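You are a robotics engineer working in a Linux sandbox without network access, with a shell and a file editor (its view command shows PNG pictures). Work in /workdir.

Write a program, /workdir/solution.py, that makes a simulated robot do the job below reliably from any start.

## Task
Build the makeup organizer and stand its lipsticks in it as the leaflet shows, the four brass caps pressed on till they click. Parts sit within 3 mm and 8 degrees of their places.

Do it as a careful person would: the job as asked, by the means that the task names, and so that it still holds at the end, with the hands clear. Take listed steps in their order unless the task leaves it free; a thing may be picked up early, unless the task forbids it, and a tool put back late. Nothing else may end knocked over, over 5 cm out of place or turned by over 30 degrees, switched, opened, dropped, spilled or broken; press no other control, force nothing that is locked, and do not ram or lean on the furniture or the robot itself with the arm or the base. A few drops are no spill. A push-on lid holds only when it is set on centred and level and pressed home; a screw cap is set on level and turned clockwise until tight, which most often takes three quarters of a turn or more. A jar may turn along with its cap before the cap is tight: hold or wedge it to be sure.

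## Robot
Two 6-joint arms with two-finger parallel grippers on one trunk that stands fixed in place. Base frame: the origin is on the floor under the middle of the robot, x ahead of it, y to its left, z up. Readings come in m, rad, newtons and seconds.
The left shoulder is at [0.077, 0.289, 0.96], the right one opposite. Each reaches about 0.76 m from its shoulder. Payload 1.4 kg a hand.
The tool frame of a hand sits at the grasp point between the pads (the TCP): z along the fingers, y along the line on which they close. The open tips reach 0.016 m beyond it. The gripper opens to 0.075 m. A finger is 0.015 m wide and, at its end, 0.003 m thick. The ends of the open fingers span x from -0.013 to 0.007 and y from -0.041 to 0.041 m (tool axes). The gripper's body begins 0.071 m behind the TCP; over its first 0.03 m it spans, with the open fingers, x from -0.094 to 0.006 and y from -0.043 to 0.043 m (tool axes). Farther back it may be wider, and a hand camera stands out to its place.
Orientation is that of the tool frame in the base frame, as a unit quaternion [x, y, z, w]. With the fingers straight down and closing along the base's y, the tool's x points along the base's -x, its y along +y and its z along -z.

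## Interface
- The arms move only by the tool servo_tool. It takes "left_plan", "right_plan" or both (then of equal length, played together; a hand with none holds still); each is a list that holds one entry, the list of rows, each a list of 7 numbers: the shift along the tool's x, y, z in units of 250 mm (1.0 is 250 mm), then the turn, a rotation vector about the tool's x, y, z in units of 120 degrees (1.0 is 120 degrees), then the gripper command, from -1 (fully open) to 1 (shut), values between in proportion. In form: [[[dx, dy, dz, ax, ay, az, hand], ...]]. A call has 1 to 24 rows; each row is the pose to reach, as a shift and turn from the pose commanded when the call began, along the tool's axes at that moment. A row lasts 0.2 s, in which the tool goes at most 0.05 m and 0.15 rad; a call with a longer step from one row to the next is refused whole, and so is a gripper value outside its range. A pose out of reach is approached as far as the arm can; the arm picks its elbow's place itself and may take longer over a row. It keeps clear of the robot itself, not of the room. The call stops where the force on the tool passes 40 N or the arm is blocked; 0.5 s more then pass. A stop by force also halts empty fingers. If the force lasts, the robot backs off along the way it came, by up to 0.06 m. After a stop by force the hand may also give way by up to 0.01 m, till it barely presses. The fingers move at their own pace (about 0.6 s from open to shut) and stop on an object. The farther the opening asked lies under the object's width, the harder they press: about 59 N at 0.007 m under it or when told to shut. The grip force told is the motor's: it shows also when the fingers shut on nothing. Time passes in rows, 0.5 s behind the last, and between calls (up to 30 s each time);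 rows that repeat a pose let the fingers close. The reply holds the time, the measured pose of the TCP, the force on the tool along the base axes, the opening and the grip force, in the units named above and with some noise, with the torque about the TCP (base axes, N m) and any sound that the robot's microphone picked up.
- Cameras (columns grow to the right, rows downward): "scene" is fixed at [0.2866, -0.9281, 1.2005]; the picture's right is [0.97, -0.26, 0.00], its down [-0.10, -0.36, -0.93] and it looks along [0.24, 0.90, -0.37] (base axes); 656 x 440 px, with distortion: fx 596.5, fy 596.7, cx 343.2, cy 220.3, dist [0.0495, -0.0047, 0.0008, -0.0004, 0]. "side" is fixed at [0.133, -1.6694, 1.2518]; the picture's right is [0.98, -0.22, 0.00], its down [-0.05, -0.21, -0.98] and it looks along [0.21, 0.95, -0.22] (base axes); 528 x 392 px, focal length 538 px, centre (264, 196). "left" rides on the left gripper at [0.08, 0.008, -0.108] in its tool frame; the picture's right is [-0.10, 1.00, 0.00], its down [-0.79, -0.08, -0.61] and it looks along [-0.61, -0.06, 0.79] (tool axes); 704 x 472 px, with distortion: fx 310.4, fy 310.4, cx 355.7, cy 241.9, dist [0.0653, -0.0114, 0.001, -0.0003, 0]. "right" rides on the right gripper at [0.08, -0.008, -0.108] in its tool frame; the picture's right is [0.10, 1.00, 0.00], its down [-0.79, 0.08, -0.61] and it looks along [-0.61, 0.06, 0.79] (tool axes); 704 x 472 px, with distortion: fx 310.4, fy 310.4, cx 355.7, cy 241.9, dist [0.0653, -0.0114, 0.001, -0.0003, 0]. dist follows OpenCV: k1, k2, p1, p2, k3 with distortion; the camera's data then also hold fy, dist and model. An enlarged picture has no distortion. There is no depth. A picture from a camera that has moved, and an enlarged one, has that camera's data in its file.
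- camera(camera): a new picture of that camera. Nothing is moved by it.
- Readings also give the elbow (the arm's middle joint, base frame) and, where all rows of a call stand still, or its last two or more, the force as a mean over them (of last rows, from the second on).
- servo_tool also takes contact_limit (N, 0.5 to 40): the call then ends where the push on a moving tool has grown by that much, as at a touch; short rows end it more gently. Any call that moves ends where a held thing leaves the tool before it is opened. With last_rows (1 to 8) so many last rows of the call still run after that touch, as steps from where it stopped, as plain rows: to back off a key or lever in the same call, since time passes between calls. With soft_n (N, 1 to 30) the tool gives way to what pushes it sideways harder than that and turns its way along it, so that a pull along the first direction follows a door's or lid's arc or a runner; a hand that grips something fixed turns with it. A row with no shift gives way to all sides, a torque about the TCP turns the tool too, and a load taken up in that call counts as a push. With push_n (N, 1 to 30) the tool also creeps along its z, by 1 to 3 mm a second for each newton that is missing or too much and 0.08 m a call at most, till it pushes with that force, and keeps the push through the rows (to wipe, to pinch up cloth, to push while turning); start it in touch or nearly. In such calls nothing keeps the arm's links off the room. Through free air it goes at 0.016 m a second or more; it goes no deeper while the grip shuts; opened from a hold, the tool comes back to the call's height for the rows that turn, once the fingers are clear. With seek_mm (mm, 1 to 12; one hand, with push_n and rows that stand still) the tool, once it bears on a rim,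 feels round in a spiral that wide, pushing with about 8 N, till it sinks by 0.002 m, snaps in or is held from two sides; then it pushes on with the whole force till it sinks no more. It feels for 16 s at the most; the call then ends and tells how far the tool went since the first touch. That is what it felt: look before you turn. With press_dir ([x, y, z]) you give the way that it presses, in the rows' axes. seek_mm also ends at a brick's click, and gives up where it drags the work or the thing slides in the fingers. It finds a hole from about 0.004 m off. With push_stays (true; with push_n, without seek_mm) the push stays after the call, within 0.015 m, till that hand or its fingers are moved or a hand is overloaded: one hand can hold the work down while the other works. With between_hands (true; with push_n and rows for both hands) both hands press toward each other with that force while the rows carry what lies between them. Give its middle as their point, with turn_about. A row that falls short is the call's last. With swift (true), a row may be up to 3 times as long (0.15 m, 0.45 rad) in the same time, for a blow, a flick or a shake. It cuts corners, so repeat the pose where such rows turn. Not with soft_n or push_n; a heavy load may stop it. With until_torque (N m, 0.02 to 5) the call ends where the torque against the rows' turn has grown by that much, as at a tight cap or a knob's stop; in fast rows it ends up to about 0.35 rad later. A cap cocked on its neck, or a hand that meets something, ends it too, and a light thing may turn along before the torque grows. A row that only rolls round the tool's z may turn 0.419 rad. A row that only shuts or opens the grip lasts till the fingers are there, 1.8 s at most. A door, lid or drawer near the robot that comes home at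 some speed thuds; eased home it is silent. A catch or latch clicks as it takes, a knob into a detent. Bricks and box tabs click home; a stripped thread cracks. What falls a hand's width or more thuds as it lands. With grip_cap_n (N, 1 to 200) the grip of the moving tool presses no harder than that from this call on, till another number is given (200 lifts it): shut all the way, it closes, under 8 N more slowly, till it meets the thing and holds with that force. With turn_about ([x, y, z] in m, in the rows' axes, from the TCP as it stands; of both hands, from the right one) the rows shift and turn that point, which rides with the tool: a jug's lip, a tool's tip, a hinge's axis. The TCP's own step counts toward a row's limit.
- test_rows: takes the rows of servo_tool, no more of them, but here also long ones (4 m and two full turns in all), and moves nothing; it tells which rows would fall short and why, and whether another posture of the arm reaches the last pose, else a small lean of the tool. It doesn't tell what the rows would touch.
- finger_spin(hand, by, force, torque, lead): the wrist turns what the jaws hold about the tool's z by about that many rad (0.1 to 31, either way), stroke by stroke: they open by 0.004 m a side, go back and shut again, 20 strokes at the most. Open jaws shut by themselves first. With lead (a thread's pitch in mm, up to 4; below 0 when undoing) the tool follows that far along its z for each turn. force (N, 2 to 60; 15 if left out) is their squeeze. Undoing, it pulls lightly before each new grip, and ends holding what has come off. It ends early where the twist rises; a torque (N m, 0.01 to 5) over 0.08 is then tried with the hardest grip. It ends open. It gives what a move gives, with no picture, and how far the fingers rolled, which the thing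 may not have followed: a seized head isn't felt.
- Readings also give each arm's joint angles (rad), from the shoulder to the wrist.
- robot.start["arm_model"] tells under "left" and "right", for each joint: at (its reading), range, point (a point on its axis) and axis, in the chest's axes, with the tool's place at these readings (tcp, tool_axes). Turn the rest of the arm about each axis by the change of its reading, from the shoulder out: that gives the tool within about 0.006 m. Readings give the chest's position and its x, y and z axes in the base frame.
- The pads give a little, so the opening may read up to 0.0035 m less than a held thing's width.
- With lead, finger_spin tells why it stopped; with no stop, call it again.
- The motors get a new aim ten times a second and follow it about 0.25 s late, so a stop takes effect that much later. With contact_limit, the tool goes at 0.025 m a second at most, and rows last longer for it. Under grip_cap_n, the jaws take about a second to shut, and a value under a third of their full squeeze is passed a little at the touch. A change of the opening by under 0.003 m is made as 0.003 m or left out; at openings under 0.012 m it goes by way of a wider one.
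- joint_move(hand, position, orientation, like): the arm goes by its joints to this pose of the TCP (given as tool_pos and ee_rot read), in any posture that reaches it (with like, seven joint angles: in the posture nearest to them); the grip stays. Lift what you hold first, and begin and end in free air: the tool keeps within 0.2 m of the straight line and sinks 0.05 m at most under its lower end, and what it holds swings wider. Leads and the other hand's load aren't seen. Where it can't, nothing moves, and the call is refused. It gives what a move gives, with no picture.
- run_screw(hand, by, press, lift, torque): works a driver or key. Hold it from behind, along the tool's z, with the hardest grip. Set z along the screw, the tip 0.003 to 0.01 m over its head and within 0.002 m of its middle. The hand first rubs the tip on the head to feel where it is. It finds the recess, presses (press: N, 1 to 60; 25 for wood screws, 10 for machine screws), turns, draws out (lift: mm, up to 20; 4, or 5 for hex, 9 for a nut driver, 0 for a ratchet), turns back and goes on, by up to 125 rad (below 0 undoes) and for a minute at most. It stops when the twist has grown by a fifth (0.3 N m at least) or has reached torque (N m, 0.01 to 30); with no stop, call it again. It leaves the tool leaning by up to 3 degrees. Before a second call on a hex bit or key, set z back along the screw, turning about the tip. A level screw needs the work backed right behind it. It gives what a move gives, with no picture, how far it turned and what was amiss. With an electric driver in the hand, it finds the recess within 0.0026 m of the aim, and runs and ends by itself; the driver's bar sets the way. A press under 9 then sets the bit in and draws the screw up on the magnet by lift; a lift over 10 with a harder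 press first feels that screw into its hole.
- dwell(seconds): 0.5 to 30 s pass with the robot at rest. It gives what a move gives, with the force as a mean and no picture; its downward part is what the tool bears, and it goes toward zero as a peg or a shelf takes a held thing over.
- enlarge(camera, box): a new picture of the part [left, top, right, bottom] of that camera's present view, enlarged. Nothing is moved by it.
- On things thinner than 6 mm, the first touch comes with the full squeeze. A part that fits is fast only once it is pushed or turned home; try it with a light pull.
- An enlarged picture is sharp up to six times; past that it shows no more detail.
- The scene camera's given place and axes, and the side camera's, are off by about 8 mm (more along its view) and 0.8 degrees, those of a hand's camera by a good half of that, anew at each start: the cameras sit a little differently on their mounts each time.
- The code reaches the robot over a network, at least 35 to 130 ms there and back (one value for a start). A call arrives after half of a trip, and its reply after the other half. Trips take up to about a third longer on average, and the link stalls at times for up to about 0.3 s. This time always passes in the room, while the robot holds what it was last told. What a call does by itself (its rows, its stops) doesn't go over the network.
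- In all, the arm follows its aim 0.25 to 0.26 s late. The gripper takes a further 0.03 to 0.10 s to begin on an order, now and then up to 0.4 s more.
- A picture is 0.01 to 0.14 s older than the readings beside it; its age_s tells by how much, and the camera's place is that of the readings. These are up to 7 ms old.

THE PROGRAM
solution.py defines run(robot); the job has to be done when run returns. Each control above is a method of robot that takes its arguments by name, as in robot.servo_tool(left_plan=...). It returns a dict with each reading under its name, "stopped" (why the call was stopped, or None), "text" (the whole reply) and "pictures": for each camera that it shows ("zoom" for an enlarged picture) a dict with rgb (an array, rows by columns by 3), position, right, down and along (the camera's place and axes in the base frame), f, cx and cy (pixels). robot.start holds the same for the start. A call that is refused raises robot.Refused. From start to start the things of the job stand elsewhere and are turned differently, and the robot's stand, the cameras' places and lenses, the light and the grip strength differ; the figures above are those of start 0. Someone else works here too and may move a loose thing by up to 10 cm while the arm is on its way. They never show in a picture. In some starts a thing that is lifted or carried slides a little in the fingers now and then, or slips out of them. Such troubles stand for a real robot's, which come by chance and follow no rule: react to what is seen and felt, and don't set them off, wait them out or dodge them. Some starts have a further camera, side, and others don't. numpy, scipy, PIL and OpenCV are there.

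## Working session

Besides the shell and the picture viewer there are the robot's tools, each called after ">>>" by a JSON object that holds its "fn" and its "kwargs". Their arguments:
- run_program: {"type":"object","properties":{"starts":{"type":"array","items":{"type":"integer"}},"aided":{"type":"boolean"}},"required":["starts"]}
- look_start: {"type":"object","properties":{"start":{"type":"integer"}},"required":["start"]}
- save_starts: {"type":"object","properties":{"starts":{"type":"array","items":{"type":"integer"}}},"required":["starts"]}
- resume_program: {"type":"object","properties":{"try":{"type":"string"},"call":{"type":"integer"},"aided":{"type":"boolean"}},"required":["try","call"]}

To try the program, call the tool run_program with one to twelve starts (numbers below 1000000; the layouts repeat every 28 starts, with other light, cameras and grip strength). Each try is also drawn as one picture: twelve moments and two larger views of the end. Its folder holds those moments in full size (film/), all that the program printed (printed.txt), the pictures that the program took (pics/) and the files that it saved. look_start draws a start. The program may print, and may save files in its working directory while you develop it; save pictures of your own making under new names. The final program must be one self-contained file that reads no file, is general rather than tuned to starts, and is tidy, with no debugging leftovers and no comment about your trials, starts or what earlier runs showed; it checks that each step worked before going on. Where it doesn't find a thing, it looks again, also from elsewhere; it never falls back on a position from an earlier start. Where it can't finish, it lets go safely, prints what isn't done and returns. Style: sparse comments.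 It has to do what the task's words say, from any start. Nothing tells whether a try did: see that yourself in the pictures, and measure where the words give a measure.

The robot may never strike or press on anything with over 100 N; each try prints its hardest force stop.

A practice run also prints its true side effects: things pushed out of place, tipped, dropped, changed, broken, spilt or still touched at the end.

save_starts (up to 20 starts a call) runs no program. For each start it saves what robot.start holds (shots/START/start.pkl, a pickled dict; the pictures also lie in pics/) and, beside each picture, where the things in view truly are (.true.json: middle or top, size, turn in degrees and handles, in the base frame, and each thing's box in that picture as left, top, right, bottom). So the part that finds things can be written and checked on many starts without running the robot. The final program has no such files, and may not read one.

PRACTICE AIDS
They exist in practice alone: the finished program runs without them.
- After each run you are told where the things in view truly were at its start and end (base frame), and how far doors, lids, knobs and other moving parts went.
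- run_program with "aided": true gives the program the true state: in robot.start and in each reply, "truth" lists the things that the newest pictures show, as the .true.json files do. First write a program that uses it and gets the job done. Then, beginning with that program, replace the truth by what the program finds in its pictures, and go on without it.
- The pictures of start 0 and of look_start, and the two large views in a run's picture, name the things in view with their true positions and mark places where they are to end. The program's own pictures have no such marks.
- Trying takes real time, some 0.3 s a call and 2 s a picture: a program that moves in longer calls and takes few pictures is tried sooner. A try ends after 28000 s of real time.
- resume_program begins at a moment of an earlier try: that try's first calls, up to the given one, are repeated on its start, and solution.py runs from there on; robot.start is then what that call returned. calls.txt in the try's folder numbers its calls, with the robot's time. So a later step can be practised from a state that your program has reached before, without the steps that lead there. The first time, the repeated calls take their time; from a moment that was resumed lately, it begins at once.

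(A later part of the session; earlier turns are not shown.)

```bash
cd /workdir; cat dev/src/a_geometry.py dev/src/b_shapes.py
```

```text
"""Builds the makeup organizer of the leaflet and stands the lipsticks in it.

One Kalman filter holds the errors of the arms and cameras and the poses of all things. It is fed by fitting the
things' edges to the pictures. Grasps, regrasps and paths are planned on that model, and each step is checked in it.
"""
import itertools

import cv2
import numpy as np
from scipy.spatial import ConvexHull
from scipy.spatial.transform import Rotation

MM, DEG = 1e-3, np.pi / 180
EX, EY, EZ = np.eye(3)
I4 = np.eye(4)
TABLE = 0.74
RANDOM = np.random.default_rng(0)


class Trouble(Exception):
    """A step went wrong; it may be tried again after a fresh look."""


class Stopped(Trouble):
    """A move of an arm ended early."""


# ---------------------------------------------------------------- rigid motions

def unit(v):
    return v / np.maximum(np.linalg.norm(v, axis=-1, keepdims=True), 1e-12)


def skew(v):
    return (np.asarray(v, float) @ np.array([[0, 0, 0, 0, 0, -1, 0, 1, 0], [0, 0, 1, 0, 0, 0, -1, 0, 0],
                                             [0, -1, 0, 1, 0, 0, 0, 0, 0]])).reshape(np.shape(v) + (3,))


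def pose(p=(0, 0, 0), R=np.eye(3)):
    T = np.zeros(np.broadcast_shapes(np.shape(p)[:-1], np.shape(R)[:-2]) + (4, 4))
    T[..., :3, :3], T[..., :3, 3], T[..., 3, 3] = R, p, 1
    return T


def turn(v):
    K, a = skew(v), np.linalg.norm(v, axis=-1)[..., None, None] + 1e-12
    return pose(R=np.eye(3) + np.sin(a) / a * K + (1 - np.cos(a)) / a ** 2 * K @ K)


def spin(angle):
    return turn(np.multiply.outer(angle, EZ))


def mm(x, y, z):
    return pose(np.array([x, y, z]) * MM)


def step(d):
    """The motion of a small twist: shift, then rotation vector."""
    return pose(d[..., :3] + np.cross(d[..., 3:], d[..., :3]) / 2, turn(d[..., 3:])[..., :3, :3])


def twist(T):
    w = Rotation.from_matrix(T[..., :3, :3]).as_rotvec()
    return np.concatenate([T[..., :3, 3], w], -1)


def inv(T):
    R = np.swapaxes(T[..., :3, :3], -1, -2)
    return pose(-(R @ T[..., :3, 3:])[..., 0], R)


def apply(T, X):
    """Points X (m, 3) under one pose or a stack of poses."""
    return X @ np.swapaxes(T[..., :3, :3], -1, -2) + (T[..., None, :3, 3] if np.ndim(X) > 1 else T[..., :3, 3])


def adjoint(T):
    A = np.zeros((6, 6))
    A[:3, :3] = A[3:, 3:] = T[:3, :3]
    A[:3, 3:] = skew(T[:3, 3]) @ T[:3, :3]
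    return A


def heading(T):
    return np.arctan2(T[..., 1, 0], T[..., 0, 0])


def level(T):
    return pose(T[..., :3, 3]) @ spin(heading(T))


def lifted(T, height):
    return pose(np.multiply.outer(height, EZ)) @ T


def wrap(angle):
    return (angle + np.pi) % (2 * np.pi) - np.pi


def thin(count, most):
    return np.unique(np.linspace(0, count - 1, min(count, most)).astype(int))


# ---------------------------------------------------------------- shapes (sizes in mm)

# Log red/green and blue/green against the table's, their spreads, and the range of log brightness.
COLOURS = {
    'table': (0, 0, .035, .035, -1.0, .5),
    'white': (.17, -.19, .045, .055, -.3, 1.5),
    'paper': (.17, -.21, .05, .07, -.1, 1.5),
    'wood': (.37, -.51, .05, .085, -1.1, .5),
    'gold': (.31, -.82, .08, .16, -1.0, .7),
    'pink': (.48, -.07, .075, .045, -.7, .6),
    'green': (-.12, -.20, .04, .055, -1.4, .4),
    'red': (1.15, -.02, .22, .08, -1.2, .1),
    'purple': (.56, .37, .11, .11, -1.0, .2),
    'orange': (.72, -.55, .075, .10, -.9, .3),
    'dark': (.14, -.14, .06, .06, -3.0, -.4),
}
NAMES = list(COLOURS)


def segment(a, b, pitch):
    n = max(2, int(np.linalg.norm(b - a) / pitch + .6))
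    return a + (np.arange(n)[:, None] + .5) / n * (b - a)


class Shape:
    """Boxes, convex hulls and turned profiles, with their edges as rows: point, tangent, two normals, id, colour."""

    def __init__(self, colour, boxes=(), lathes=(), hulls=(), lines=(), bevel=.5, pitch=2.):
        self.colour, self.bevel, self.pitch, self.rows = colour, bevel * MM, pitch * MM, []
        self.boxes = np.array(boxes, float).reshape(-1, 3, 2) * MM
        self.lathes = [(T, np.array(profile, float) * MM, tint) for T, profile, tint in lathes]
        self.corners = [np.array(list(itertools.product(*b))) for b in self.boxes] + [np.array(h) * MM for h in hulls]
        faces = [np.unique(ConvexHull(c).equations.round(6), axis=0) for c in self.corners]
        most = max([len(f) for f in faces], default=1)
        self.planes = np.array([np.resize(f, (most, 4)) for f in faces]).reshape(-1, most, 4)
        for box in self.boxes:
            self.add_box(box)
        for T, profile, tint in self.lathes:
            self.add_circles(T, profile, tint)
        for a, b, n1, n2 in lines:
            a, b = np.array(a) * MM, np.array(b) * MM
            self.add(segment(a, b, self.pitch), unit(b - a), n1, n2, colour)
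        self.edges = np.vstack(self.rows or [np.zeros((0, 14))])
        cloud = [self.edges[:, :3]]
        for c, planes in list(zip(self.corners, faces))[len(self.boxes):]:
            cloud += [c] + [segment(a, b, 4 * MM) for a, b in itertools.combinations(c, 2)
                            if (abs(np.c_[[a, b], [1, 1]] @ planes.T).max(0) < 1e-5).sum() > 1]
        for T, profile, _ in self.lathes:
            ring = spin(np.arange(12) * 30 * DEG)[:, :3, 0] * profile[:, 0].max()
            cloud += [apply(T, ring + EZ * h) for h in np.arange(profile[:, 1].min(), profile[:, 1].max(), 6 * MM)]
        cloud = np.vstack(cloud)
        self.low, self.high = cloud.min(0), cloud.max(0)
        self.centre, self.radius = (self.low + self.high) / 2, np.linalg.norm(self.high - self.low) / 2
        self.hull = cloud[ConvexHull(cloud).vertices]
        cell = np.clip(self.radius / 8, 3 * MM, 9 * MM)
        self.cloud = np.vstack([self.hull[thin(len(self.hull), 40)],
                                cloud[np.unique(np.round(cloud / cell), axis=0, return_index=True)[1]]])
        inner = RANDOM.uniform(self.low, self.high, (1200, 3))
        self.inner = inner[self.distance(inner) <= 0]
        self.bulk = np.vstack(self.corners or [self.hull])

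    def add(self, P, tangent, n1, n2, colour):
        tail = [len(self.rows), NAMES.index(colour)]
        self.rows.append(np.hstack([P] + [np.broadcast_to(x, (len(P), np.shape(x)[-1])) for x in (tangent, n1, n2, tail)]))

    def add_box(self, box):
        for k, si, sj in itertools.product(range(3), (0, 1), (0, 1)):
            i, j = (k + 1) % 3, (k + 2) % 3
            ends = np.zeros((2, 3))
            ends[:, k], ends[:, i], ends[:, j] = box[k], box[i, si], box[j, sj]
            P, u, v = segment(*ends, self.pitch), np.eye(3)[i] * (2 * si - 1), np.eye(3)[j] * (2 * sj - 1)
            beside = (P[:, None] + .2 * MM * np.array([u - v, v - u, u + v]))[:, :, None]
            buried = ((beside > self.boxes[..., 0]) & (beside < self.boxes[..., 1])).all(3).any((1, 2))
            self.add(P[~buried], np.eye(3)[k], u, v, self.colour)

    def add_circles(self, T, profile, colour):
        normals, R = unit(np.diff(profile, axis=0)[:, ::-1] * [1, -1]), T[:3, :3].T
        for k, (r, h) in enumerate(profile):
            if r > 0:
                n = 20 if r < 5 * MM else 36 if r < 15 * MM else 72
                out = spin(np.arange(n) * 2 * np.pi / n)[:, :3, 0]
                n1, n2 = (out * a + EZ * b for a, b in normals[np.clip([k - 1, k], 0, len(normals) - 1)])
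                self.add(apply(T, out * r + EZ * h), np.cross(EZ, out) @ R, n1 @ R, n2 @ R, colour)

    def outline(self, eye):
        """The edges that show from the eye: point, tangent, outward normal (zero on creases), id, colour."""
        E = self.edges
        facing = np.einsum('ikj,ij->ik', E[:, 6:12].reshape(-1, 2, 3), unit(eye - E[:, :3]))
        front = facing > np.where((E[:, [7, 10]] < 0) & (facing[:, ::-1] <= 0) & (self is MIRROR), .3, 0)
        E, rim = E[front.any(1)], (front[:, :1] ^ front[:, 1:])[front.any(1)]
        both = E[:, 6:9] + E[:, 9:12]
        out = unit(np.cross(E[:, 3:6], eye - E[:, :3]))
        out *= np.sign((out * both).sum(1, keepdims=True))
        rounded = self.bevel * (np.where(rim, out, unit(both)) - both) * (E[:, 12:13] < 12 * len(self.boxes))
        rows = [np.hstack([E[:, :3] + rounded, E[:, 3:6], out * rim, E[:, 12:]])]
        for T, profile, colour in self.lathes:
            e = apply(inv(T), eye)
            for (r0, h0), (r1, h1) in zip(profile, profile[1:]):
                c = (r0 + (e[2] - h0) * (r1 - r0) / (h1 - h0)) / np.hypot(e[0], e[1]) if h1 > h0 + MM else 1
                for a in np.arctan2(e[1], e[0]) + np.arccos(c) * np.array([1, -1]) if abs(c) < 1 else ():
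                    u = np.array([np.cos(a), np.sin(a), 0])
                    A, B = apply(T, np.array([u * r0 + EZ * h0, u * r1 + EZ * h1]))
                    P = segment(A, B, 1.2 * MM)
                    tail = [*unit(B - A), *T[:3, :3] @ u, len(self.rows) + len(rows), NAMES.index(colour)]
                    rows.append(np.hstack([P, np.tile(tail, (len(P), 1))]))
        return np.vstack(rows)

    def hides(self, eye, X, grow=0.):
        """Which of the points X lie behind this shape."""
        d = X - eye
        far = 1 - (MM + 2 * grow) / np.linalg.norm(d, axis=1)
        with np.errstate(all='ignore'):
            slope = np.tensordot(d, self.planes[..., :3], (1, 2))
            t = -(self.planes[..., :3] @ eye + self.planes[..., 3] + self.bevel * .45 + .05 * MM - grow) / slope
            enter, leave = np.where(slope < 0, t, 0).max(2), np.where(slope >= 0, t, 9).min(2)
            hit = ((enter < leave) & (enter > 0) & (enter < far[:, None])).any(1)
            for T, profile, _ in self.lathes:
                e, u = apply(inv(T), eye), d @ T[:3, :3]
                for (r0, h0), (r1, h1) in zip(profile, profile[1:]):
                    if h0 == h1:
                        t = (h0 - e[2]) / u[:, 2]
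                        r = np.hypot(e[0] + t * u[:, 0], e[1] + t * u[:, 1])
                        hit |= (t > 0) & (t < far) & (r > min(r0, r1)) & (r < max(r0, r1) - .1 * MM + grow)
                        continue
                    k = (r1 - r0) / (h1 - h0)
                    r, w = r0 + (grow - .1 * MM) * np.sign(h1 - h0) + k * (e[2] - h0), k * u[:, 2]
                    a, b, c = u[:, 0] ** 2 + u[:, 1] ** 2 - w * w, u[:, :2] @ e[:2] - r * w, e[:2] @ e[:2] - r * r
                    for t in (-b + np.sqrt(b * b - a * c) * np.array([[1], [-1]])) / a:
                        h = e[2] + t * u[:, 2]
                        hit |= (t > 0) & (t < far) & (h > min(h0, h1)) & (h < max(h0, h1))
        return hit

    def outside(self, X):
        """Distance of the points from the bounding box."""
        return np.linalg.norm(np.maximum(np.maximum(self.low - X, X - self.high), 0), axis=-1)

    def distance(self, X):
        d = (np.tensordot(X, self.planes[..., :3], (1, 2)) + self.planes[..., 3]).max(2).min(1, initial=1.)
        for T, profile, _ in self.lathes:
            P, h = apply(inv(T), X), profile[:, 1]
            radial = np.hypot(P[:, 0], P[:, 1]) - profile[:, 0].max()
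            d = np.minimum(d, np.maximum(radial, abs(P[:, 2] - (h.max() + h.min()) / 2) - np.ptp(h) / 2))
        return d

    def solids(self):
        """Corner points of each convex piece."""
        ring = spin(np.arange(12) * 30 * DEG)[:, :3, 0]
        return self.corners + [apply(T, np.vstack([ring * r + EZ * h for r, h in p])) for T, p, _ in self.lathes]


class Ball:
    """A piece of an arm."""
    centre, radius = np.zeros(3), 46 * MM
    cloud = unit(np.array([p for p in itertools.product((-1, 0, 1), repeat=3) if any(p)])) * radius

    def distance(self, X):
        return np.linalg.norm(X, axis=-1) - self.radius

    outside = distance

    def solids(self):
        return [self.cloud]


def slotted(x0, x1, y, floor, top, slots):
    xs = [x0] + [x + s * half for x, half in slots for s in (-1, 1)] + [x1]
    return [(a, b, -y, y, floor, top) for a, b in zip(xs[::2], xs[1::2])]


def fence(x, y, a, b, wall_x, wall_y, z0, z1):
    return [(x - a - wall_x, x + a + wall_x, y - b - wall_y, y - b, z0, z1), (x - a - wall_x, x - a, y - b, y + b, z0, z1),
            (x - a - wall_x, x + a + wall_x, y + b, y + b + wall_y, z0, z1), (x + a, x + a + wall_x, y - b, y + b, z0, z1)]


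def lipstick_shape(colour):
    return Shape(colour, lathes=[(I4, [(0, 0), (10, 0), (10, 23.5)], colour), (I4, [(10.3, 23.5), (10.3, 29)], 'gold'),
                                 (I4, [(10, 29), (10, 75.5), (9.4, 76), (0, 76)], colour)])


def finger_shape(side):
    """A finger about its inner face, in the tool's axes. Each section gives z, back x, front x and the two thicknesses."""
    sections = [(16, 7, -9, 3, 3), (-11, 7, -27, 6.3, 4), (-34, 7, -47, 16, 10), (-50, 7, -95, 25, 27), (-71, 7, -95, 29, 29)]
    rings = [[(x, y * side, z) for x, thick in ((back, a), (front, b)) for y in (0, thick)] for z, back, front, a, b in sections]
    return Shape('dark', hulls=[a + b for a, b in zip(rings, rings[1:])], bevel=0)


def finger_edges():
    """The outline of the open fingers as the hand's camera sees it."""
    lines = [((6.05, 39.6, 11.85), (6.2, 43.4, -10), EX, (0, 1, .3)), ((6.25, 44.8, -14.7), (6.4, 55, -39.4), EX, (0, 1, .3)),
             ((-12.9, 36.8, 8), (-27.4, 36.8, -13), -EY, (-.82, 0, .57))]
    return Shape('dark', lines=[np.array(line) * [1, side, 1] for line in lines for side in (1, -1)], bevel=0)


# A part's frame is under its middle; x runs to the right as seen from the organizer's front, y to its back.
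RODS = [(x, y) for y in (50, -50) for x in (122, -122)]
GROOVES = (100, 0, -100)
BASE = Shape('white', [(-135, 135, -65, 65, 2.7, 8), (-135, 135, -65, -55.4, 8, 14), (-135, 135, 55.4, 65, 8, 14),
                       (-104, 104, 57, 63.5, 14, 37.5)] + slotted(-135, 135, 55.4, 8, 14, [(x, 4.5) for x in GROOVES[::-1]]),
             [(mm(x, y, 0), [(2.9, 14), (2.9, 78.8), (1.7, 80), (0, 80)], 'gold') for x, y in RODS])
DECK = Shape('wood', [(-135, 135, -65, 65, 0, 8)] + fence(-42, -14, 41.9, 27.4, 4.1, 4.1, 8, 30)
             + fence(0, 46, 70.7, 2.9, 4.1, 5.2, 8, 24)
             + [(x, x + 2.8, y, y + 2.2, 8, 29.3) for x in (-83.9, -2.9) for y in (-18.1, -12.1)],
             [(mm(x, y, 0), [(3.6, 8.01), (3.6, 8)], 'wood') for x, y in RODS]
             + [(mm(58, -12, 0), [(29.4, 8), (29.4, 17.6), (25.7, 17.6), (25.7, 8)], 'wood')])
WALL = Shape('wood', [(-4, 4, -55, 55, 0, 56)], pitch=1.5)
LONG = Shape('white', [(-41.5, 41.5, -1.5, 1.5, 0, 17)] + slotted(-41.5, 41.5, 1.5, 17, 34, [(-14.4, 1.8), (14.4, 1.8)]),
             bevel=.2, pitch=1.)
SHORT = Shape('white', [(-1.5, 1.5, -27, 27, 17, 34), (-1.5, 1.5, -27, -1.8, 0, 17), (-1.5, 1.5, 1.8, 27, 0, 17)],
              bevel=.2, pitch=1.)
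MIRROR = Shape('pink', [(-70, 70, -2.5, 2.5, 0, 110)], pitch=1.5)
MIRROR.inner = MIRROR.inner[((abs(MIRROR.inner[:, 0]) > 64 * MM) | (MIRROR.inner[:, 2] > 104 * MM)) & (MIRROR.inner[:, 2] > 15 * MM)]
DRAWER = Shape('pink', [(-45, 45, -46.5, 61.7, 0, 2)] + fence(0, 7.6, 42.2, 51.3, 2.8, 2.8, 2, 47),
               [(mm(0, -46.5, 23) @ turn(EX * 90 * DEG), [(3.9, 0), (3.9, 7.5), (7.8, 7.5), (7.8, 13.5), (5.8, 15.5), (0, 15.5)],
                 'gold')], bevel=1.)
CUP = Shape('green', lathes=[(I4, [(0, 0), (25, 0), (25, 75), (22, 75), (22, 4), (0, 4)], 'green')])
CAP = Shape('gold', lathes=[(I4, [(3.2, 0), (7, 0), (7, 11), (4, 14), (0, 14)], 'gold')])
WALL_RACK = Shape('wood', [(-20, 190, -35, 35, 0, 5)]
                  + slotted(-20, 190, 35, 5, 14.3, [(0, 5), (45, 5), (90, 5), (130, 2.3), (170, 2.3)]))
MIRROR_RACK = Shape('wood', [(-20, 60, -40, 40, 0, 5)] + slotted(-20, 60, 40, 5, 14.3, [(0, 2.3), (40, 3.4)]))
LEAFLET = Shape('white', [(-200, 200, 0, 3, 0, 300)], pitch=5.)
LEAFLET.colour = 'paper'
FINGERS = {side: finger_shape(side) for side in (1, -1)}
FINGER_EDGES = finger_edges()
PALM = Shape('dark', bevel=0, hulls=[list(itertools.product(*box)) for box in (
    ((-94, 8), (-45, 45), (-84, -69)), ((-20, 8), (-42, 42), (-69, -56)), ((-78, -10), (-34, 34), (-170, -84)),
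    ((-92, -70), (-22, 22), (-108, -84)), ((-10, 80), (-14, 14), (-124, -112)))]
    + [[(x, y, z) for x, z in ((70, -115), (90, -100), (105, -120), (85, -135)) for y in (-21, 21)]])
PLATES = (WALL, LONG, SHORT, MIRROR)
LIPSTICKS = [lipstick_shape(colour) for colour in ('red', 'purple', 'orange')]
BALL = Ball()
TABLETOP = Shape('table', [(150, 1200, -1000, 1000, 700, 740)], pitch=500.)
PEDESTAL = Shape('dark', [(-100, 140, -400, 400, 860, 920)], pitch=10.)
```

```bash
cd /workdir; cat dev/src/c_vision.py
```

```text
# ---------------------------------------------------------------- pictures

class View:
    """An undistorted picture, with its colours taken relative to the table's."""

    def __init__(self, picture, camera):
        self.camera, self.f, self.c = camera, picture['f'], np.array([picture['cx'], picture['cy']]) - .5
        image = picture['rgb'].astype(np.float32)
        self.h, self.w = image.shape[:2]
        self.valid = np.ones((self.h, self.w), np.uint8)
        if 'dist' in picture:
            given, plain = (np.array([[self.f, 0, self.c[0]], [0, fy, self.c[1]], [0, 0, 1]]) for fy in (picture['fy'], self.f))
            x, y = cv2.initUndistortRectifyMap(given, np.array(picture['dist'], float), None, plain, (self.w, self.h), cv2.CV_32FC1)
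            image = cv2.remap(image, x, y, cv2.INTER_CUBIC, borderMode=cv2.BORDER_REPLICATE).clip(0, 255)
            self.valid &= (x > 0) & (y > 0) & (x < self.w - 1) & (y < self.h - 1)
        self.valid = cv2.erode(self.valid, np.ones((7, 7), np.uint8), borderValue=0)
        self.image, self.maps = cv2.GaussianBlur(image, (0, 0), .7), {}

    def project(self, C):
        return self.f * C[..., :2] / np.maximum(C[..., 2:], MM) + self.c

    def at(self, chart, u):
        """The chart's values at the pixels u; zero outside the picture."""
        x, y = np.moveaxis(np.rint(u).clip(-1, 2000).astype(int), -1, 0)
        inside = (x >= 0) & (y >= 0) & (x < self.w) & (y < self.h)
        values = chart[y * inside, x * inside]
        values[~inside] = 0
        return values

    def ground(self, u, height):
        """Where the rays of the pixels u meet a level plane."""
        T = self.camera.pose()
        rays = np.c_[(u - self.c) / self.f, np.ones(len(u))] @ T[:3, :3].T
        return T[:3, 3] + rays * ((height - T[2, 3]) / np.minimum(rays[:, 2:], -.05))

    def like(self, colour):
        if 'hue' not in self.maps:
            r, g, b = cv2.split(np.log((self.image + 8) / (self.camera.table_colour + 8)).astype(np.float32))
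            self.maps['hue'] = r - g, b - g, (r + g + b) / 3
        if colour not in self.maps:
            (r, b, light), (r0, b0, sr, sb, low, high) = self.maps['hue'], COLOURS[colour]
            d = ((r - r0) / sr) ** 2 + ((b - b0) / sb) ** 2 + (np.maximum(np.maximum(low - light, light - high), 0) / .08) ** 2
            self.maps[colour] = 1 / (1 + (d / 5) ** 3)
            if colour == 'paper':
                ink = (cv2.morphologyEx(light, cv2.MORPH_BLACKHAT, np.ones((9, 9))) > .09) * (cv2.blur(self.maps[colour], (15, 15)) > .3)
                disc = cv2.getStructuringElement(cv2.MORPH_ELLIPSE, (41, 41))
                self.maps[colour] = cv2.blur(cv2.morphologyEx(ink.astype(np.float32), cv2.MORPH_CLOSE, disc), (5, 5))
        return self.maps[colour]

    def response(self, colour, blur):
        """Blurred maps of edge direction (as doubled angle) and of the way out of a colour."""
        if 'edges' not in self.maps:
            gx, gy = (cv2.Sobel(np.log(self.image + 25), cv2.CV_32F, *d) / 8 for d in ((1, 0), (0, 1)))
            xx, xy, yy = (cv2.transform(a * b, np.ones((1, 3))) for a, b in ((gx, gx), (gx, gy), (gy, gy)))
            scale = np.clip((np.sqrt(xx + yy) - .012) / .05, 0, 1) * self.valid / (xx + yy + 1e-9) / 4
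            self.maps['edges'] = [(xx - yy) * scale, 2 * xy * scale]
        if (colour, blur) not in self.maps:
            way_out = [cv2.Sobel(self.like(colour), cv2.CV_32F, *d) / -8 for d in ((1, 0), (0, 1))]
            self.maps[colour, blur] = cv2.GaussianBlur(cv2.merge(self.maps['edges'] + way_out), (0, 0), blur)
        return self.maps[colour, blur]

    def match(self, u, normal, rim, colours, sigma):
        """Offset along the normal and weight of the likeliest edge near each pixel."""
        reach = int(3 * sigma + 2)
        offsets = np.arange(-reach - 2, reach + 3)
        line = (u[:, None] + offsets[:, None] * normal[:, None]).astype(np.float32)
        along = (normal[:, None, ::-1] * [-1.5, 1.5]).astype(np.float32)
        profile = sum(cv2.remap(self.image, line + k * along, None, cv2.INTER_LINEAR, borderMode=cv2.BORDER_REPLICATE)
                      for k in (-1, 0, 1)) / 3
        slope = np.linalg.norm(profile[:, 2:] - profile[:, :-2], axis=2)
        a, b, c = slope[:, :-2], slope[:, 1:-1], slope[:, 2:]
        peak = (b > a) & (b >= c)
        offsets = offsets[2:-2] + peak * .5 * (a - c) / np.minimum(a - 2 * b + c, -1e-6)
        strength = peak * b / (np.linalg.norm(profile[:, 2:-2], axis=2) + 40)
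        weight = np.clip((strength - .02) / .06, 0, 1) * (1 + np.minimum(strength, .3)) / 1.2
        for colour in set(colours[rim]):
            own = rim & (colours == colour)
            inside = cv2.remap(self.like(NAMES[colour]), line[own], None, cv2.INTER_LINEAR)
            weight[own] *= .25 + .75 * np.maximum(inside[:, :-4], inside[:, 1:-3])
        weight *= np.exp(-.5 * (offsets / sigma) ** 2)
        best = np.arange(len(u)), weight.argmax(1)
        return offsets[best], np.minimum(weight[best], 1)

    def cover(self, items, grow):
        """Mask of the pixels that the given shapes take up."""
        mask, back = np.zeros((self.h, self.w), np.uint8), inv(self.camera.pose())
        for shape, T in items:
            for corners in shape.solids():
                C = apply(back @ T, corners)
                if C[:, 2].min() > .01:
                    cv2.fillConvexPoly(mask, cv2.convexHull(self.project(C).astype(np.int32)), 1)
        return cv2.dilate(mask, np.ones((2 * grow + 1,) * 2, np.uint8))


# ---------------------------------------------------------------- the estimate of where everything is

class Frame:
    """A pose relative to a parent frame, with six error terms in the filter."""

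    def __init__(self, belief, parent=None, T=I4, sigma=0.):
        self.belief, self.parent, self.index, self.joint = belief, parent, len(belief.T), I4
        self.dims = slice(6 * self.index, 6 * self.index + 6)
        belief.T, belief.P = np.concatenate([belief.T, [T]]), np.pad(belief.P, (0, 6))
        self.blur(sigma)

    @property
    def local(self):
        return self.belief.T[self.index]

    def pose(self):
        return (self.parent.pose() if self.parent else I4) @ self.local @ self.joint

    def jacobian(self):
        """How the error terms move this frame, as a twist in the world."""
        J = self.parent.jacobian() if self.parent else np.zeros((6, len(self.belief.P)))
        J[:, self.dims] = adjoint(self.pose() @ inv(self.joint))
        return J

    def relative(self, other):
        """Pose in another frame (None: the world) and its Jacobian, as a twist in this frame."""
        T = self.pose()
        J = self.jacobian() - (other.jacobian() if other else 0)
        return (inv(other.pose()) if other else I4) @ T, adjoint(inv(T)) @ J

    def blur(self, sigma, axes=I4):
        """Adds doubt: mm and degrees along the given axes of this frame."""
        A = adjoint(axes) * (np.broadcast_to(sigma, 6) * np.repeat([MM, DEG], 3))
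        self.belief.P[self.dims, self.dims] += A @ A.T

    def put(self, parent, T, sigma, axes=I4):
        """Forgets the past: the frame is at T in the parent."""
        self.parent, self.belief.T[self.index] = parent, T
        self.belief.P[self.dims] = self.belief.P[:, self.dims] = 0
        self.blur(sigma, axes)

    def shift(self, T):
        """Moves the frame by T in its own axes."""
        A, P = adjoint(inv(T)), self.belief.P
        P[self.dims] = A @ P[self.dims]
        P[:, self.dims] = P[:, self.dims] @ A.T
        self.belief.T[self.index] = self.local @ T

    def attach(self, parent):
        """Changes the parent and keeps what is known of the pose."""
        T, J = self.relative(parent)
        P = self.belief.P
        P[self.dims] = J @ P
        P[:, self.dims] = P @ J.T
        self.parent, self.belief.T[self.index] = parent, T

    def spread(self, other, axes=I4):
        """Standard deviations (mm, degrees) of the pose relative to another frame."""
        J = adjoint(inv(axes)) @ self.relative(other)[1]
        return np.sqrt(np.diag(J @ self.belief.P @ J.T)) / np.repeat([MM, DEG], 3)


class Belief:
    def __init__(self):
        self.T, self.P = np.zeros((0, 4, 4)), np.zeros((0, 0))

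    def save(self):
        return self.T.copy(), self.P.copy()

    def restore(self, saved):
        self.T, self.P = saved[0].copy(), saved[1].copy()

    def observe(self, H, error, sigma):
        PH = self.P @ H.T
        gain = PH @ np.linalg.inv(H @ PH + np.diag(np.square(sigma)))
        self.T = self.T @ step((gain @ error).reshape(-1, 6))
        self.P -= gain @ PH.T
        self.P = (self.P + self.P.T) / 2


class Fit:
    """Fits the edges of some bodies to a picture and updates the belief if they match."""

    def __init__(self, view, bodies, blockers):
        self.view, self.bodies, self.blockers, self.belief = view, bodies, blockers, view.camera.belief
        self.quality, self.evidence, self.count = 0., 0., 0

    def sample(self):
        view, rows = self.view, []
        eye, back = view.camera.pose()[:3, 3], inv(view.camera.pose())
        others, balls = self.blockers()
        for k, body in enumerate(self.bodies):
            T = body.pose()
            E = body.shape.outline(apply(inv(T), eye))
            C = apply(back @ T, E[:, :3])
            u = view.project(C)
            keep = (C[:, 2] > .02) & (view.at(view.valid, u) > 0) & (np.linalg.norm(np.cross(unit(C), E[:, 3:6] @ (back @ T)[:3, :3].T), axis=1) > .25)
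            cell = np.round(u[keep] / 4) @ [1, 1e3] + E[keep, 9] * 1e6
            E = E[keep][np.sort(np.unique(cell, return_index=True)[1])]
            E = E[thin(len(E), 700)]
            E = E[~body.shape.hides(apply(inv(T), eye), E[:, :3])]
            E = E[~hidden(eye, apply(T, E[:, :3]), [o for o in others if o[0] is not body], balls)]
            rows.append(np.c_[E, np.full(len(E), k)])
        E = np.vstack(rows)
        self.E, self.owner, self.colours = E, E[:, 11].astype(int), E[:, 10].astype(int)
        self.rim, self.count = E[:, 6:9].any(1), len(E)
        self.edge = np.unique(E[:, 9] + 1000 * E[:, 11], return_inverse=True)[1]

    def linearise(self):
        """Pixels and normals of the samples, and how the bodies' twists move the pixels."""
        view, E = self.view, self.E
        X, H = zip(*(body.relative(view.camera) for body in self.bodies))
        X = np.array(X)[self.owner]
        R = X[:, :3, :3]
        C = np.einsum('nij,nj->ni', R, E[:, :3]) + X[:, :3, 3]
        D = (R[:, :2] - C[:, :2, None] / C[:, 2:, None] * R[:, 2:]) * (view.f / C[:, 2:, None])
        normal = unit(np.einsum('nij,nj->ni', D, E[:, 3:6]))[:, ::-1] * [1, -1]
        normal[np.einsum('nij,nj,ni->n', D, E[:, 6:9], normal) < 0] *= -1
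        full = np.zeros((len(E), 2, len(self.bodies), 6))
        full[np.arange(len(E)), :, self.owner] = np.concatenate([D, np.cross(E[:, None, :3], D)], 2)
        self.u, self.normal, self.depth = view.project(C), normal, C[:, 2]
        return full.reshape(len(E), 2, -1), np.vstack(H)

    def search(self, reach):
        """Draws poses from the belief, keeps the best and narrows in; gives the error terms of the winner."""
        D, H = self.linearise()
        value, vector = np.linalg.eigh(H @ self.belief.P @ H.T)
        value, vector = value[value > 1e-11], vector[:, value > 1e-11]
        pick = thin(self.count, 160)
        D, u, n = D[pick] @ (vector * np.sqrt(value)), self.u[pick], self.normal[pick]
        _, pixels, axes = np.linalg.svd(np.einsum('nik,ni->nk', D, n) / np.sqrt(len(u)), full_matrices=False)
        if pixels[0] < 1.2:
            return np.zeros(len(H.T))
        axes, pixels = axes[:8] * np.minimum(1, reach / (pixels[:8, None] + 1e-9)), np.minimum(pixels[:8], reach)
        D = D @ axes.T
        signs = np.c_[n[:, 0] ** 2 - n[:, 1] ** 2, 2 * n[:, 0] * n[:, 1], n * self.rim[pick, None]].astype(np.float32)
        best, width = np.zeros((1, len(pixels))), np.full(len(pixels), 1.3)
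        for blur in [b for b in (12, 6, 3) if b < pixels[0] / 2] + [1.5]:
            Z = np.vstack([best, best[np.arange(900) % len(best)] + RANDOM.normal(size=(900, len(pixels))) * width])
            at = u + np.tensordot(Z, D, (1, 2))
            score = 0
            for colour in set(self.colours[pick]):
                own = self.colours[pick] == colour
                score = score + np.einsum('hnk,nk->h', self.view.at(self.view.response(NAMES[colour], blur), at[:, own]), signs[own])
            score = score * 2.5 * blur / len(u) - .004 * (Z ** 2).sum(1)
            best, width = Z[np.argsort(-score)[:10]], np.minimum(.7, .8 * blur / (pixels + 1e-9))
        return self.belief.P @ H.T @ (vector / np.sqrt(value)) @ (best[0] @ axes)

    def run(self, least=.45, reach=60):
        """True if the bodies were found, False if not, None if too little of them can show."""
        belief = self.belief
        start = belief.T
        self.sample()
        if self.count < 14:
            return None
        delta = self.search(reach)
        for k, sigma in enumerate((3, 2.5, 2, 1.5, 1.2, 1, 1)):
            belief.T = start @ step(delta.reshape(-1, 6))
            if k in (0, 3):
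                self.sample()
                if self.count < 14:
                    belief.T = start
                    return None
            D, H = self.linearise()
            scale = self.view.f * MM / self.depth
            offset, weight = self.view.match(self.u, self.normal, self.rim, self.colours, sigma * max(1, np.median(scale) / 5))
            # The samples of one edge share the error of the model.
            shared = np.bincount(self.edge, weight)[self.edge] / 2 * (.25 ** 2 + (.1 * scale) ** 2)
            J = np.einsum('nik,ni->nk', D, self.normal)
            JW = J.T * (weight / (shared + .5 ** 2))
            A, PH = JW @ J, belief.P @ H.T
            gain = PH @ np.linalg.inv(np.eye(len(A)) + A @ H @ PH)
            delta = gain @ (JW @ offset + A @ H @ delta)
        sums = [np.bincount(self.owner, x, len(self.bodies)) for x in (weight * (.3 + self.rim), .3 + self.rim)]
        self.quality, self.qualities, self.amounts = sums[0].sum() / sums[1].sum(), sums[0] / (sums[1] + 1e-9), sums[1]
        self.evidence = (weight - .35).sum()
        if self.quality < least:
            belief.T = start
            return False
        belief.T = start @ step(delta.reshape(-1, 6))
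        belief.P = belief.P - gain @ A @ PH.T
        belief.P = (belief.P + belief.P.T) / 2
        return True


def hidden(eye, X, others, balls):
    """Which points lie behind the other things (owner, shape, pose, margin) or the arms' balls."""
    rays, lengths = unit(X - eye), np.linalg.norm(X - eye, axis=1)

    def passes(centres, radii):
        along = rays @ (centres - eye).T
        return (((centres - eye) ** 2).sum(1) - along ** 2 < radii ** 2) & (along > 0) & (along - radii < lengths[:, None])

    hit = passes(balls[np.linalg.norm(balls - eye, axis=1) > BALL.radius], BALL.radius).any(1)
    near = passes(np.reshape([apply(T, s.centre) for _, s, T, _ in others], (-1, 3)), np.array([s.radius + m for _, s, _, m in others]))
    for (_, shape, T, margin), maybe in zip(others, near.T):
        maybe = maybe & ~hit
        if maybe.any():
            hit[maybe] = shape.hides(apply(inv(T), eye), apply(inv(T), X[maybe]), margin)
    return hit
```

```bash
cd /workdir; cat dev/src/d_arm.py
```

```text
# ---------------------------------------------------------------- the arms

LOW = np.array([-2.583, -1.536, .035, -1.536, .035, -2.059])
HIGH = np.array([3.019, 2.059, 3.054, 1.536, 3.107, 2.059])
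ZERO = np.array([0, 0, 90, 90, 90, 0]) * DEG
UPPER_ARM, FOREARM, FOREARM_BEND = .264, np.hypot(.245, .06), np.arctan2(.06, .245)
STIFFNESS = np.array([80, 80, 80, 10, 10, 10])
FRICTION = np.array([6, 13.8, 8.8, 5.4, 7, 6]) * MM
BACKLASH = np.array([2.1, .6, 0, 0, .7, .6]) * MM
FINGERS_DOWN = np.diag([-1., 1, -1, 1])
OPEN = .075
LOOSE = (8, 8, 0, 0, 0, 8), I4


def tool_pose(p, yaw, tilt):
    """Fingers down, then tilted toward the direction yaw (degrees)."""
    return pose(p) @ spin(np.multiply(yaw, DEG)) @ turn(np.multiply.outer(tilt, -EY * DEG)) @ FINGERS_DOWN


def between(A, B, shares):
    d = twist(inv(A) @ B)
    return A @ pose(np.outer(shares, d[:3])) @ turn(np.outer(shares, d[3:]))


def hand(T, gap):
    return [(FINGERS[k], T @ pose(np.multiply.outer(gap * k / 2, EY))) for k in (1, -1)] + [(PALM, T)]


def picture_pose(picture):
    u, _, vt = np.linalg.svd(np.column_stack([picture[k] for k in ('right', 'down', 'along')]))
    return pose(picture['position'], u @ vt)


class Camera(Frame):
    def __init__(self, belief, parent, T, sigma, name, picture):
        super().__init__(belief, parent, T, sigma)
        self.name, self.plain, self.samples, self.table_colour = name, View(picture, self), [], np.array([95., 115, 140])


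class Body(Frame):
    def __init__(self, belief, name, shape, parent=None, T=I4):
        super().__init__(belief, parent, T)
        self.name, self.shape, self.known = name, shape, False
        self.sense, self.credit, self.play = 0, 0, LOOSE


class Arm:
    """Kinematics with the estimated errors, and moves that allow for the joints' friction and softness."""

    def __init__(self, scene, name):
        self.scene, self.name, self.side = scene, name, 1 if name == 'left' else -1
        belief, start, s = scene.belief, scene.robot.start, self.side
        self.axes = np.array([[0, 0, -s], EY, EY, EY, [s, 0, 0], [0, 0, s]], float)
        self.nominal = np.array([mm(60, 300 * s, 960), mm(20, 0, 0), mm(0, 0, 264), mm(245, 0, 60), mm(0, 0, -74), I4,
                                 mm(-44, 0, -166.3) @ FINGERS_DOWN])
        self.shoulder, self.links = self.nominal[0, :3, 3], []
        for T, axis, shift, lean, offset in zip(self.nominal, [*self.axes, EZ], ((12, 8, 5), 3, 4, 4, 3, 3, 4),
                                                (.8, .3, .4, .4, .4, .4, .4), (.8, .8, .8, 2.4, 2.4, 2.4, 0)):
            self.links.append(Frame(belief, self.links[-1] if self.links else None, T,
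                                    np.r_[np.broadcast_to(shift, 3), np.hypot(lean, offset * axis)]))
        self.tool = self.links[-1]
        model = start['arm_model'][name]
        chest = pose(start['chest position'], np.transpose(start['chest axes']))
        mount = inv(chest @ pose(model['tcp'], np.transpose(model['tool_axes']))) @ picture_pose(start['pictures'][name])
        self.mount = pose(mount[:3, 3], Rotation.from_matrix(mount[:3, :3]).as_matrix())
        self.camera = Camera(belief, self.tool, self.mount, [3.5, 3.5, 7, .5, .5, .5], name, start['pictures'][name])
        self.fingers, self.aligned = Body(belief, 'fingers', FINGER_EDGES, self.tool), 0
        self.fingers.blur([.4, .4, .4, 1, 1, 1])
        self.reading, self.slack, self.way, self.bias = None, np.zeros(6), np.zeros(6), np.zeros(6)
        self.command, self.lost, self.squeeze, self.opening = None, True, 200, OPEN
        self.held, self.weight, self.sag = None, 0., np.zeros(6)
        self.read(start)

    def chain(self, q, links=None):
        """Poses after each joint, and of the tool."""
        links = [link.local for link in self.links] if links is None else links
        joints, poses = turn((q - ZERO)[..., None] * self.axes), [I4]
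        for j in range(6):
            poses.append(poses[-1] @ links[j] @ joints[..., j, :, :])
        return poses[1:] + [poses[-1] @ links[6]]

    def ideal_ik(self, T):
        x, z = T[..., :3, 0], T[..., :3, 2]
        wrist = T[..., :3, 3] - .1663 * z - .044 * x - self.shoulder
        bearing = np.arctan2(wrist[..., 1], wrist[..., 0])
        out = unit(wrist * [1, 1, 0])
        across = out[..., [1, 0, 2]] * [-1, 1, 1]
        pitch = np.arctan2((z * out).sum(-1), -z[..., 2])
        u = (wrist * out).sum(-1) - .02 - .074 * np.sin(pitch)
        v = wrist[..., 2] + .074 * np.cos(pitch)
        span = np.hypot(u, v)
        d = span.clip(.05, UPPER_ARM + FOREARM - MM)
        q2 = np.arctan2(u, v) - np.arccos((d * d + UPPER_ARM ** 2 - FOREARM ** 2) / (2 * d * UPPER_ARM))
        q3 = np.arccos((d * d - UPPER_ARM ** 2 - FOREARM ** 2) / (2 * UPPER_ARM * FOREARM)) + FOREARM_BEND
        n = out * np.cos(pitch)[..., None] + EZ * np.sin(pitch)[..., None]
        roll = np.arctan2((np.cross(n, x) * z).sum(-1), -(n * x).sum(-1))
        swing = np.arcsin((z * across).sum(-1).clip(-1, 1))
        q = np.stack([-self.side * bearing, q2, q3, np.pi - pitch - q2 - q3, np.pi / 2 + self.side * swing,
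                      self.side * roll], -1)
        limits = np.minimum(q - LOW, HIGH - q) - [0, .05, .05, .05, .3, .05]
        return q, np.minimum(limits.min(-1), np.minimum(6 * (.509 - span), 3 * (span - .19)))

    def solve(self, T, rounds=4):
        """Joint angles that truly bring the tool to T, and the room left to the limits (negative: out of reach)."""
        q, room = self.ideal_ik(self.nominal[0] @ inv(self.links[0].local) @ T)
        for _ in range(rounds):
            q, room = self.ideal_ik(self.chain(q, self.nominal)[6] @ inv(self.chain(q)[6]) @ T)
        return q, room

    def motion(self, q, point, links=None):
        """How each joint moves a point of the tool and turns the tool: (..., 6 joints, 6)."""
        P = self.chain(q, links)
        axes = np.stack([T[..., :3, :3] @ axis for T, axis in zip(P, self.axes)], -2)
        levers = np.stack([apply(P[6], point) - T[..., :3, 3] for T in P[:6]], -2)
        return np.concatenate([np.cross(axes, levers), axes], -1)

    def read(self, reply):
        """Merges the fine reading of the position with the coarse ones of the angles."""
        q = np.array(reply[self.name + '_joint angles'])[[0, 1, 3, 4, 5, 6]]
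        T, trust = self.chain(q, self.nominal)[6], np.repeat([12, 1], 3)
        turned = Rotation.from_quat(reply[self.name + '_ee_rot']) * Rotation.from_matrix(T[:3, :3].T)
        error = np.r_[reply[self.name + '_tool_pos'] - T[:3, 3], turned.as_rotvec()] * trust
        J = self.motion(q, np.zeros(3), self.nominal) * trust
        self.note(q + np.linalg.solve(J @ J.T + np.eye(6), J @ error))
        self.gap = reply[self.name + '_finger_gap']

    def note(self, reading):
        change = reading - (reading if self.reading is None else self.reading)
        self.slack = np.clip(self.slack + change, -BACKLASH, BACKLASH)
        self.reading, self.q = reading, reading - self.slack
        for link, axis, angle, moved in zip(self.links, self.axes, self.q - ZERO, abs(change)):
            link.joint = turn(axis * angle)
            link.blur(np.r_[0, 0, 0, axis * np.sqrt(.07 ** 2 * moved + .03 ** 2 * min(moved / .01, 1))])
        self.tool.blur(np.repeat([.8, .1], 3) * np.sqrt(np.linalg.norm(change)))

    def balls(self, q):
        """Centres of the balls that enclose the arm."""
        P = self.chain(q)
        p = [T[..., :3, 3] for T in P]
        bend = apply(P[2], np.array([.06, 0, .06]))
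        return np.array([p[1] + (p[2] - p[1]) * s for s in np.linspace(.2, 1, 5)]
                        + [bend + (p[3] - bend) * s for s in np.linspace(0, 1, 5)]
                        + [p[4], apply(P[3], np.array([.055, 0, -.074])), apply(P[6], np.array([-.044, 0, -.125]))])

    def solids(self, q, gap, load=None):
        T = self.chain(q)[6]
        return hand(T, gap) + [(BALL, pose(c)) for c in self.balls(q)[2:]] + ([(load.shape, T @ load.local)] if load else [])

    def give(self, q, force, point):
        """How far the joints yield when the tool exerts a force at one of its points."""
        return self.motion(q, point)[..., :3] @ force / STIFFNESS

    def send(self, commands, **options):
        poses, last = [], self.chain(self.command, self.nominal)[6]
        for T in self.chain(commands, self.nominal)[6]:
            d = twist(inv(last) @ T)
            n = int(max(np.linalg.norm(d[:3]) / .049, np.linalg.norm(d[3:]) / .147)) + 1
            poses.extend(between(last, T, np.arange(1, n + 1) / n))
            last = T
        last, self.command = self.chain(self.command, self.nominal)[6], commands[-1]
        for k in range(0, len(poses), 24):
            rows = twist(inv(last) @ np.array(poses[k:k + 24])) / np.repeat([.25, 120 * DEG], 3)
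            rows = np.c_[rows, np.full(len(rows), 1 - 2 * self.opening / OPEN)]
            reply = self.scene.call('servo_tool', **{self.name + '_plan': [rows.round(7).tolist()]}, **options)
            last = poses[k:k + 24][-1]
            if reply['stopped']:
                self.command, self.lost, self.sag = self.reading, True, np.zeros(6)
                raise Stopped(f'the {self.name} arm was stopped: {reply["stopped"]}')
        return reply

    def take_command(self):
        """After a stop the commanded pose is unknown; this sets it anew."""
        T = self.chain(self.reading + self.sag, self.nominal)[6]
        try:
            self.scene.call('joint_move', hand=self.name, position=T[:3, 3].tolist(),
                            orientation=Rotation.from_matrix(T[:3, :3]).as_quat().tolist())
            self.lost = False
        except self.scene.robot.Refused:
            pass
        self.command, self.bias = self.ideal_ik(T)[0], np.zeros(6)

    def play(self, path, push=None, point=np.zeros(3), rest=2, free=True):
        """Runs through the joint angles, one set a row. In free air the lag that is left is learnt."""
        path = np.array(path)
        sag = np.zeros_like(path)
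        if self.held:
            sag += self.give(path, EZ * self.weight, apply(self.held.local, self.held.shape.centre))
        if push is not None:
            sag += self.give(path, push, point)
        share = np.minimum(np.arange(1, len(path) + 1) / min(len(path), 6), 1)[:, None]
        sag += (1 - share) * (self.sag - sag[0])
        q, lag, travel, commands = self.q, self.command - self.q - self.sag, np.zeros(6), []
        for target, yielded in zip(path, sag):
            moves = abs(target - q) > .4 * MM
            way = np.where(moves, np.sign(target - q), self.way)
            travel = travel * (way == self.way) + abs(target - q) * moves
            self.way, q = way, np.where(moves, target, q)
            lag = np.where(moves, self.bias + way * FRICTION, lag)
            commands.append(q + lag + yielded)
        before, self.sag = self.q, sag[-1]
        reply = self.send(np.array(commands + commands[-1:] * rest))
        self.slack = np.where(travel > 10 * MM, self.way * BACKLASH, self.slack)
        self.q = self.reading - self.slack
        if free:
            seen = self.command - self.q - self.sag - self.way * FRICTION
            moved = (travel > 10 * MM) | ((self.q - before) * self.way > .7 * MM)
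            stuck = ~moved & (travel > 0)
            self.bias = np.where(moved, self.bias + .2 * (seen - self.bias), self.bias + stuck * .5 * self.way * np.minimum(travel, 2 * MM))
        return reply

    def glide(self, via, pace=1., **options):
        """Moves through the given joint angles, slowing toward the end."""
        via = np.array([self.q, *via])
        fine = np.vstack([np.linspace(a, b, 8, endpoint=False) for a, b in zip(via, via[1:])] + [via[-1:]])
        T = self.chain(fine)[6]
        d = twist(inv(T[:-1]) @ T[1:])
        rows = np.r_[0, np.cumsum(np.maximum(np.linalg.norm(d[:, :3], axis=1) / .04, np.linalg.norm(d[:, 3:], axis=1) / .125))]
        share = np.linspace(0, 1, int(rows[-1] / pace * 1.15) + 3)[1:]
        share = np.interp(share, [0, .75, 1], [0, .85, 1])
        return self.play(np.column_stack([np.interp(share * rows[-1], rows, x) for x in fine.T]), **options)

    def line(self, *targets, pace=.4, **options):
        """Moves the tool straight through the targets."""
        corners = [self.tool.pose(), *targets]
        q, room = self.solve(np.concatenate([between(a, b, np.arange(1, 7) / 6) for a, b in zip(corners, corners[1:])]))
        if room.min() < -.035:
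            raise Trouble(f'out of the {self.name} arm\'s reach')
        return self.glide(q, pace, **options)

    def settle(self, T, point, tolerance, tries=3):
        """Nudges the tool till a point of it is within the tolerance of where the pose T has it."""
        for k in range(tries + 1):
            now = self.tool.pose()
            miss = np.linalg.norm(np.r_[apply(now, point) - apply(T, point), twist(inv(now) @ T)[3:] * .03])
            if miss < tolerance or k == tries:
                return miss
            self.play([self.solve(T)[0]])

    def relax(self):
        """Takes the push off whatever the tool touches."""
        start, self.way, self.sag = self.command, np.zeros(6), np.zeros(6)
        self.send(start + np.minimum(np.arange(1, 5) / 3, 1)[:, None] * (self.q + self.bias - start))

    def grip(self, opening, squeeze=None):
        self.opening = float(np.clip(opening, 0, OPEN))
        options = {} if squeeze in (None, self.squeeze) else {'grip_cap_n': squeeze}
        self.squeeze = squeeze or self.squeeze
        return self.send(self.command[None], **options)
```

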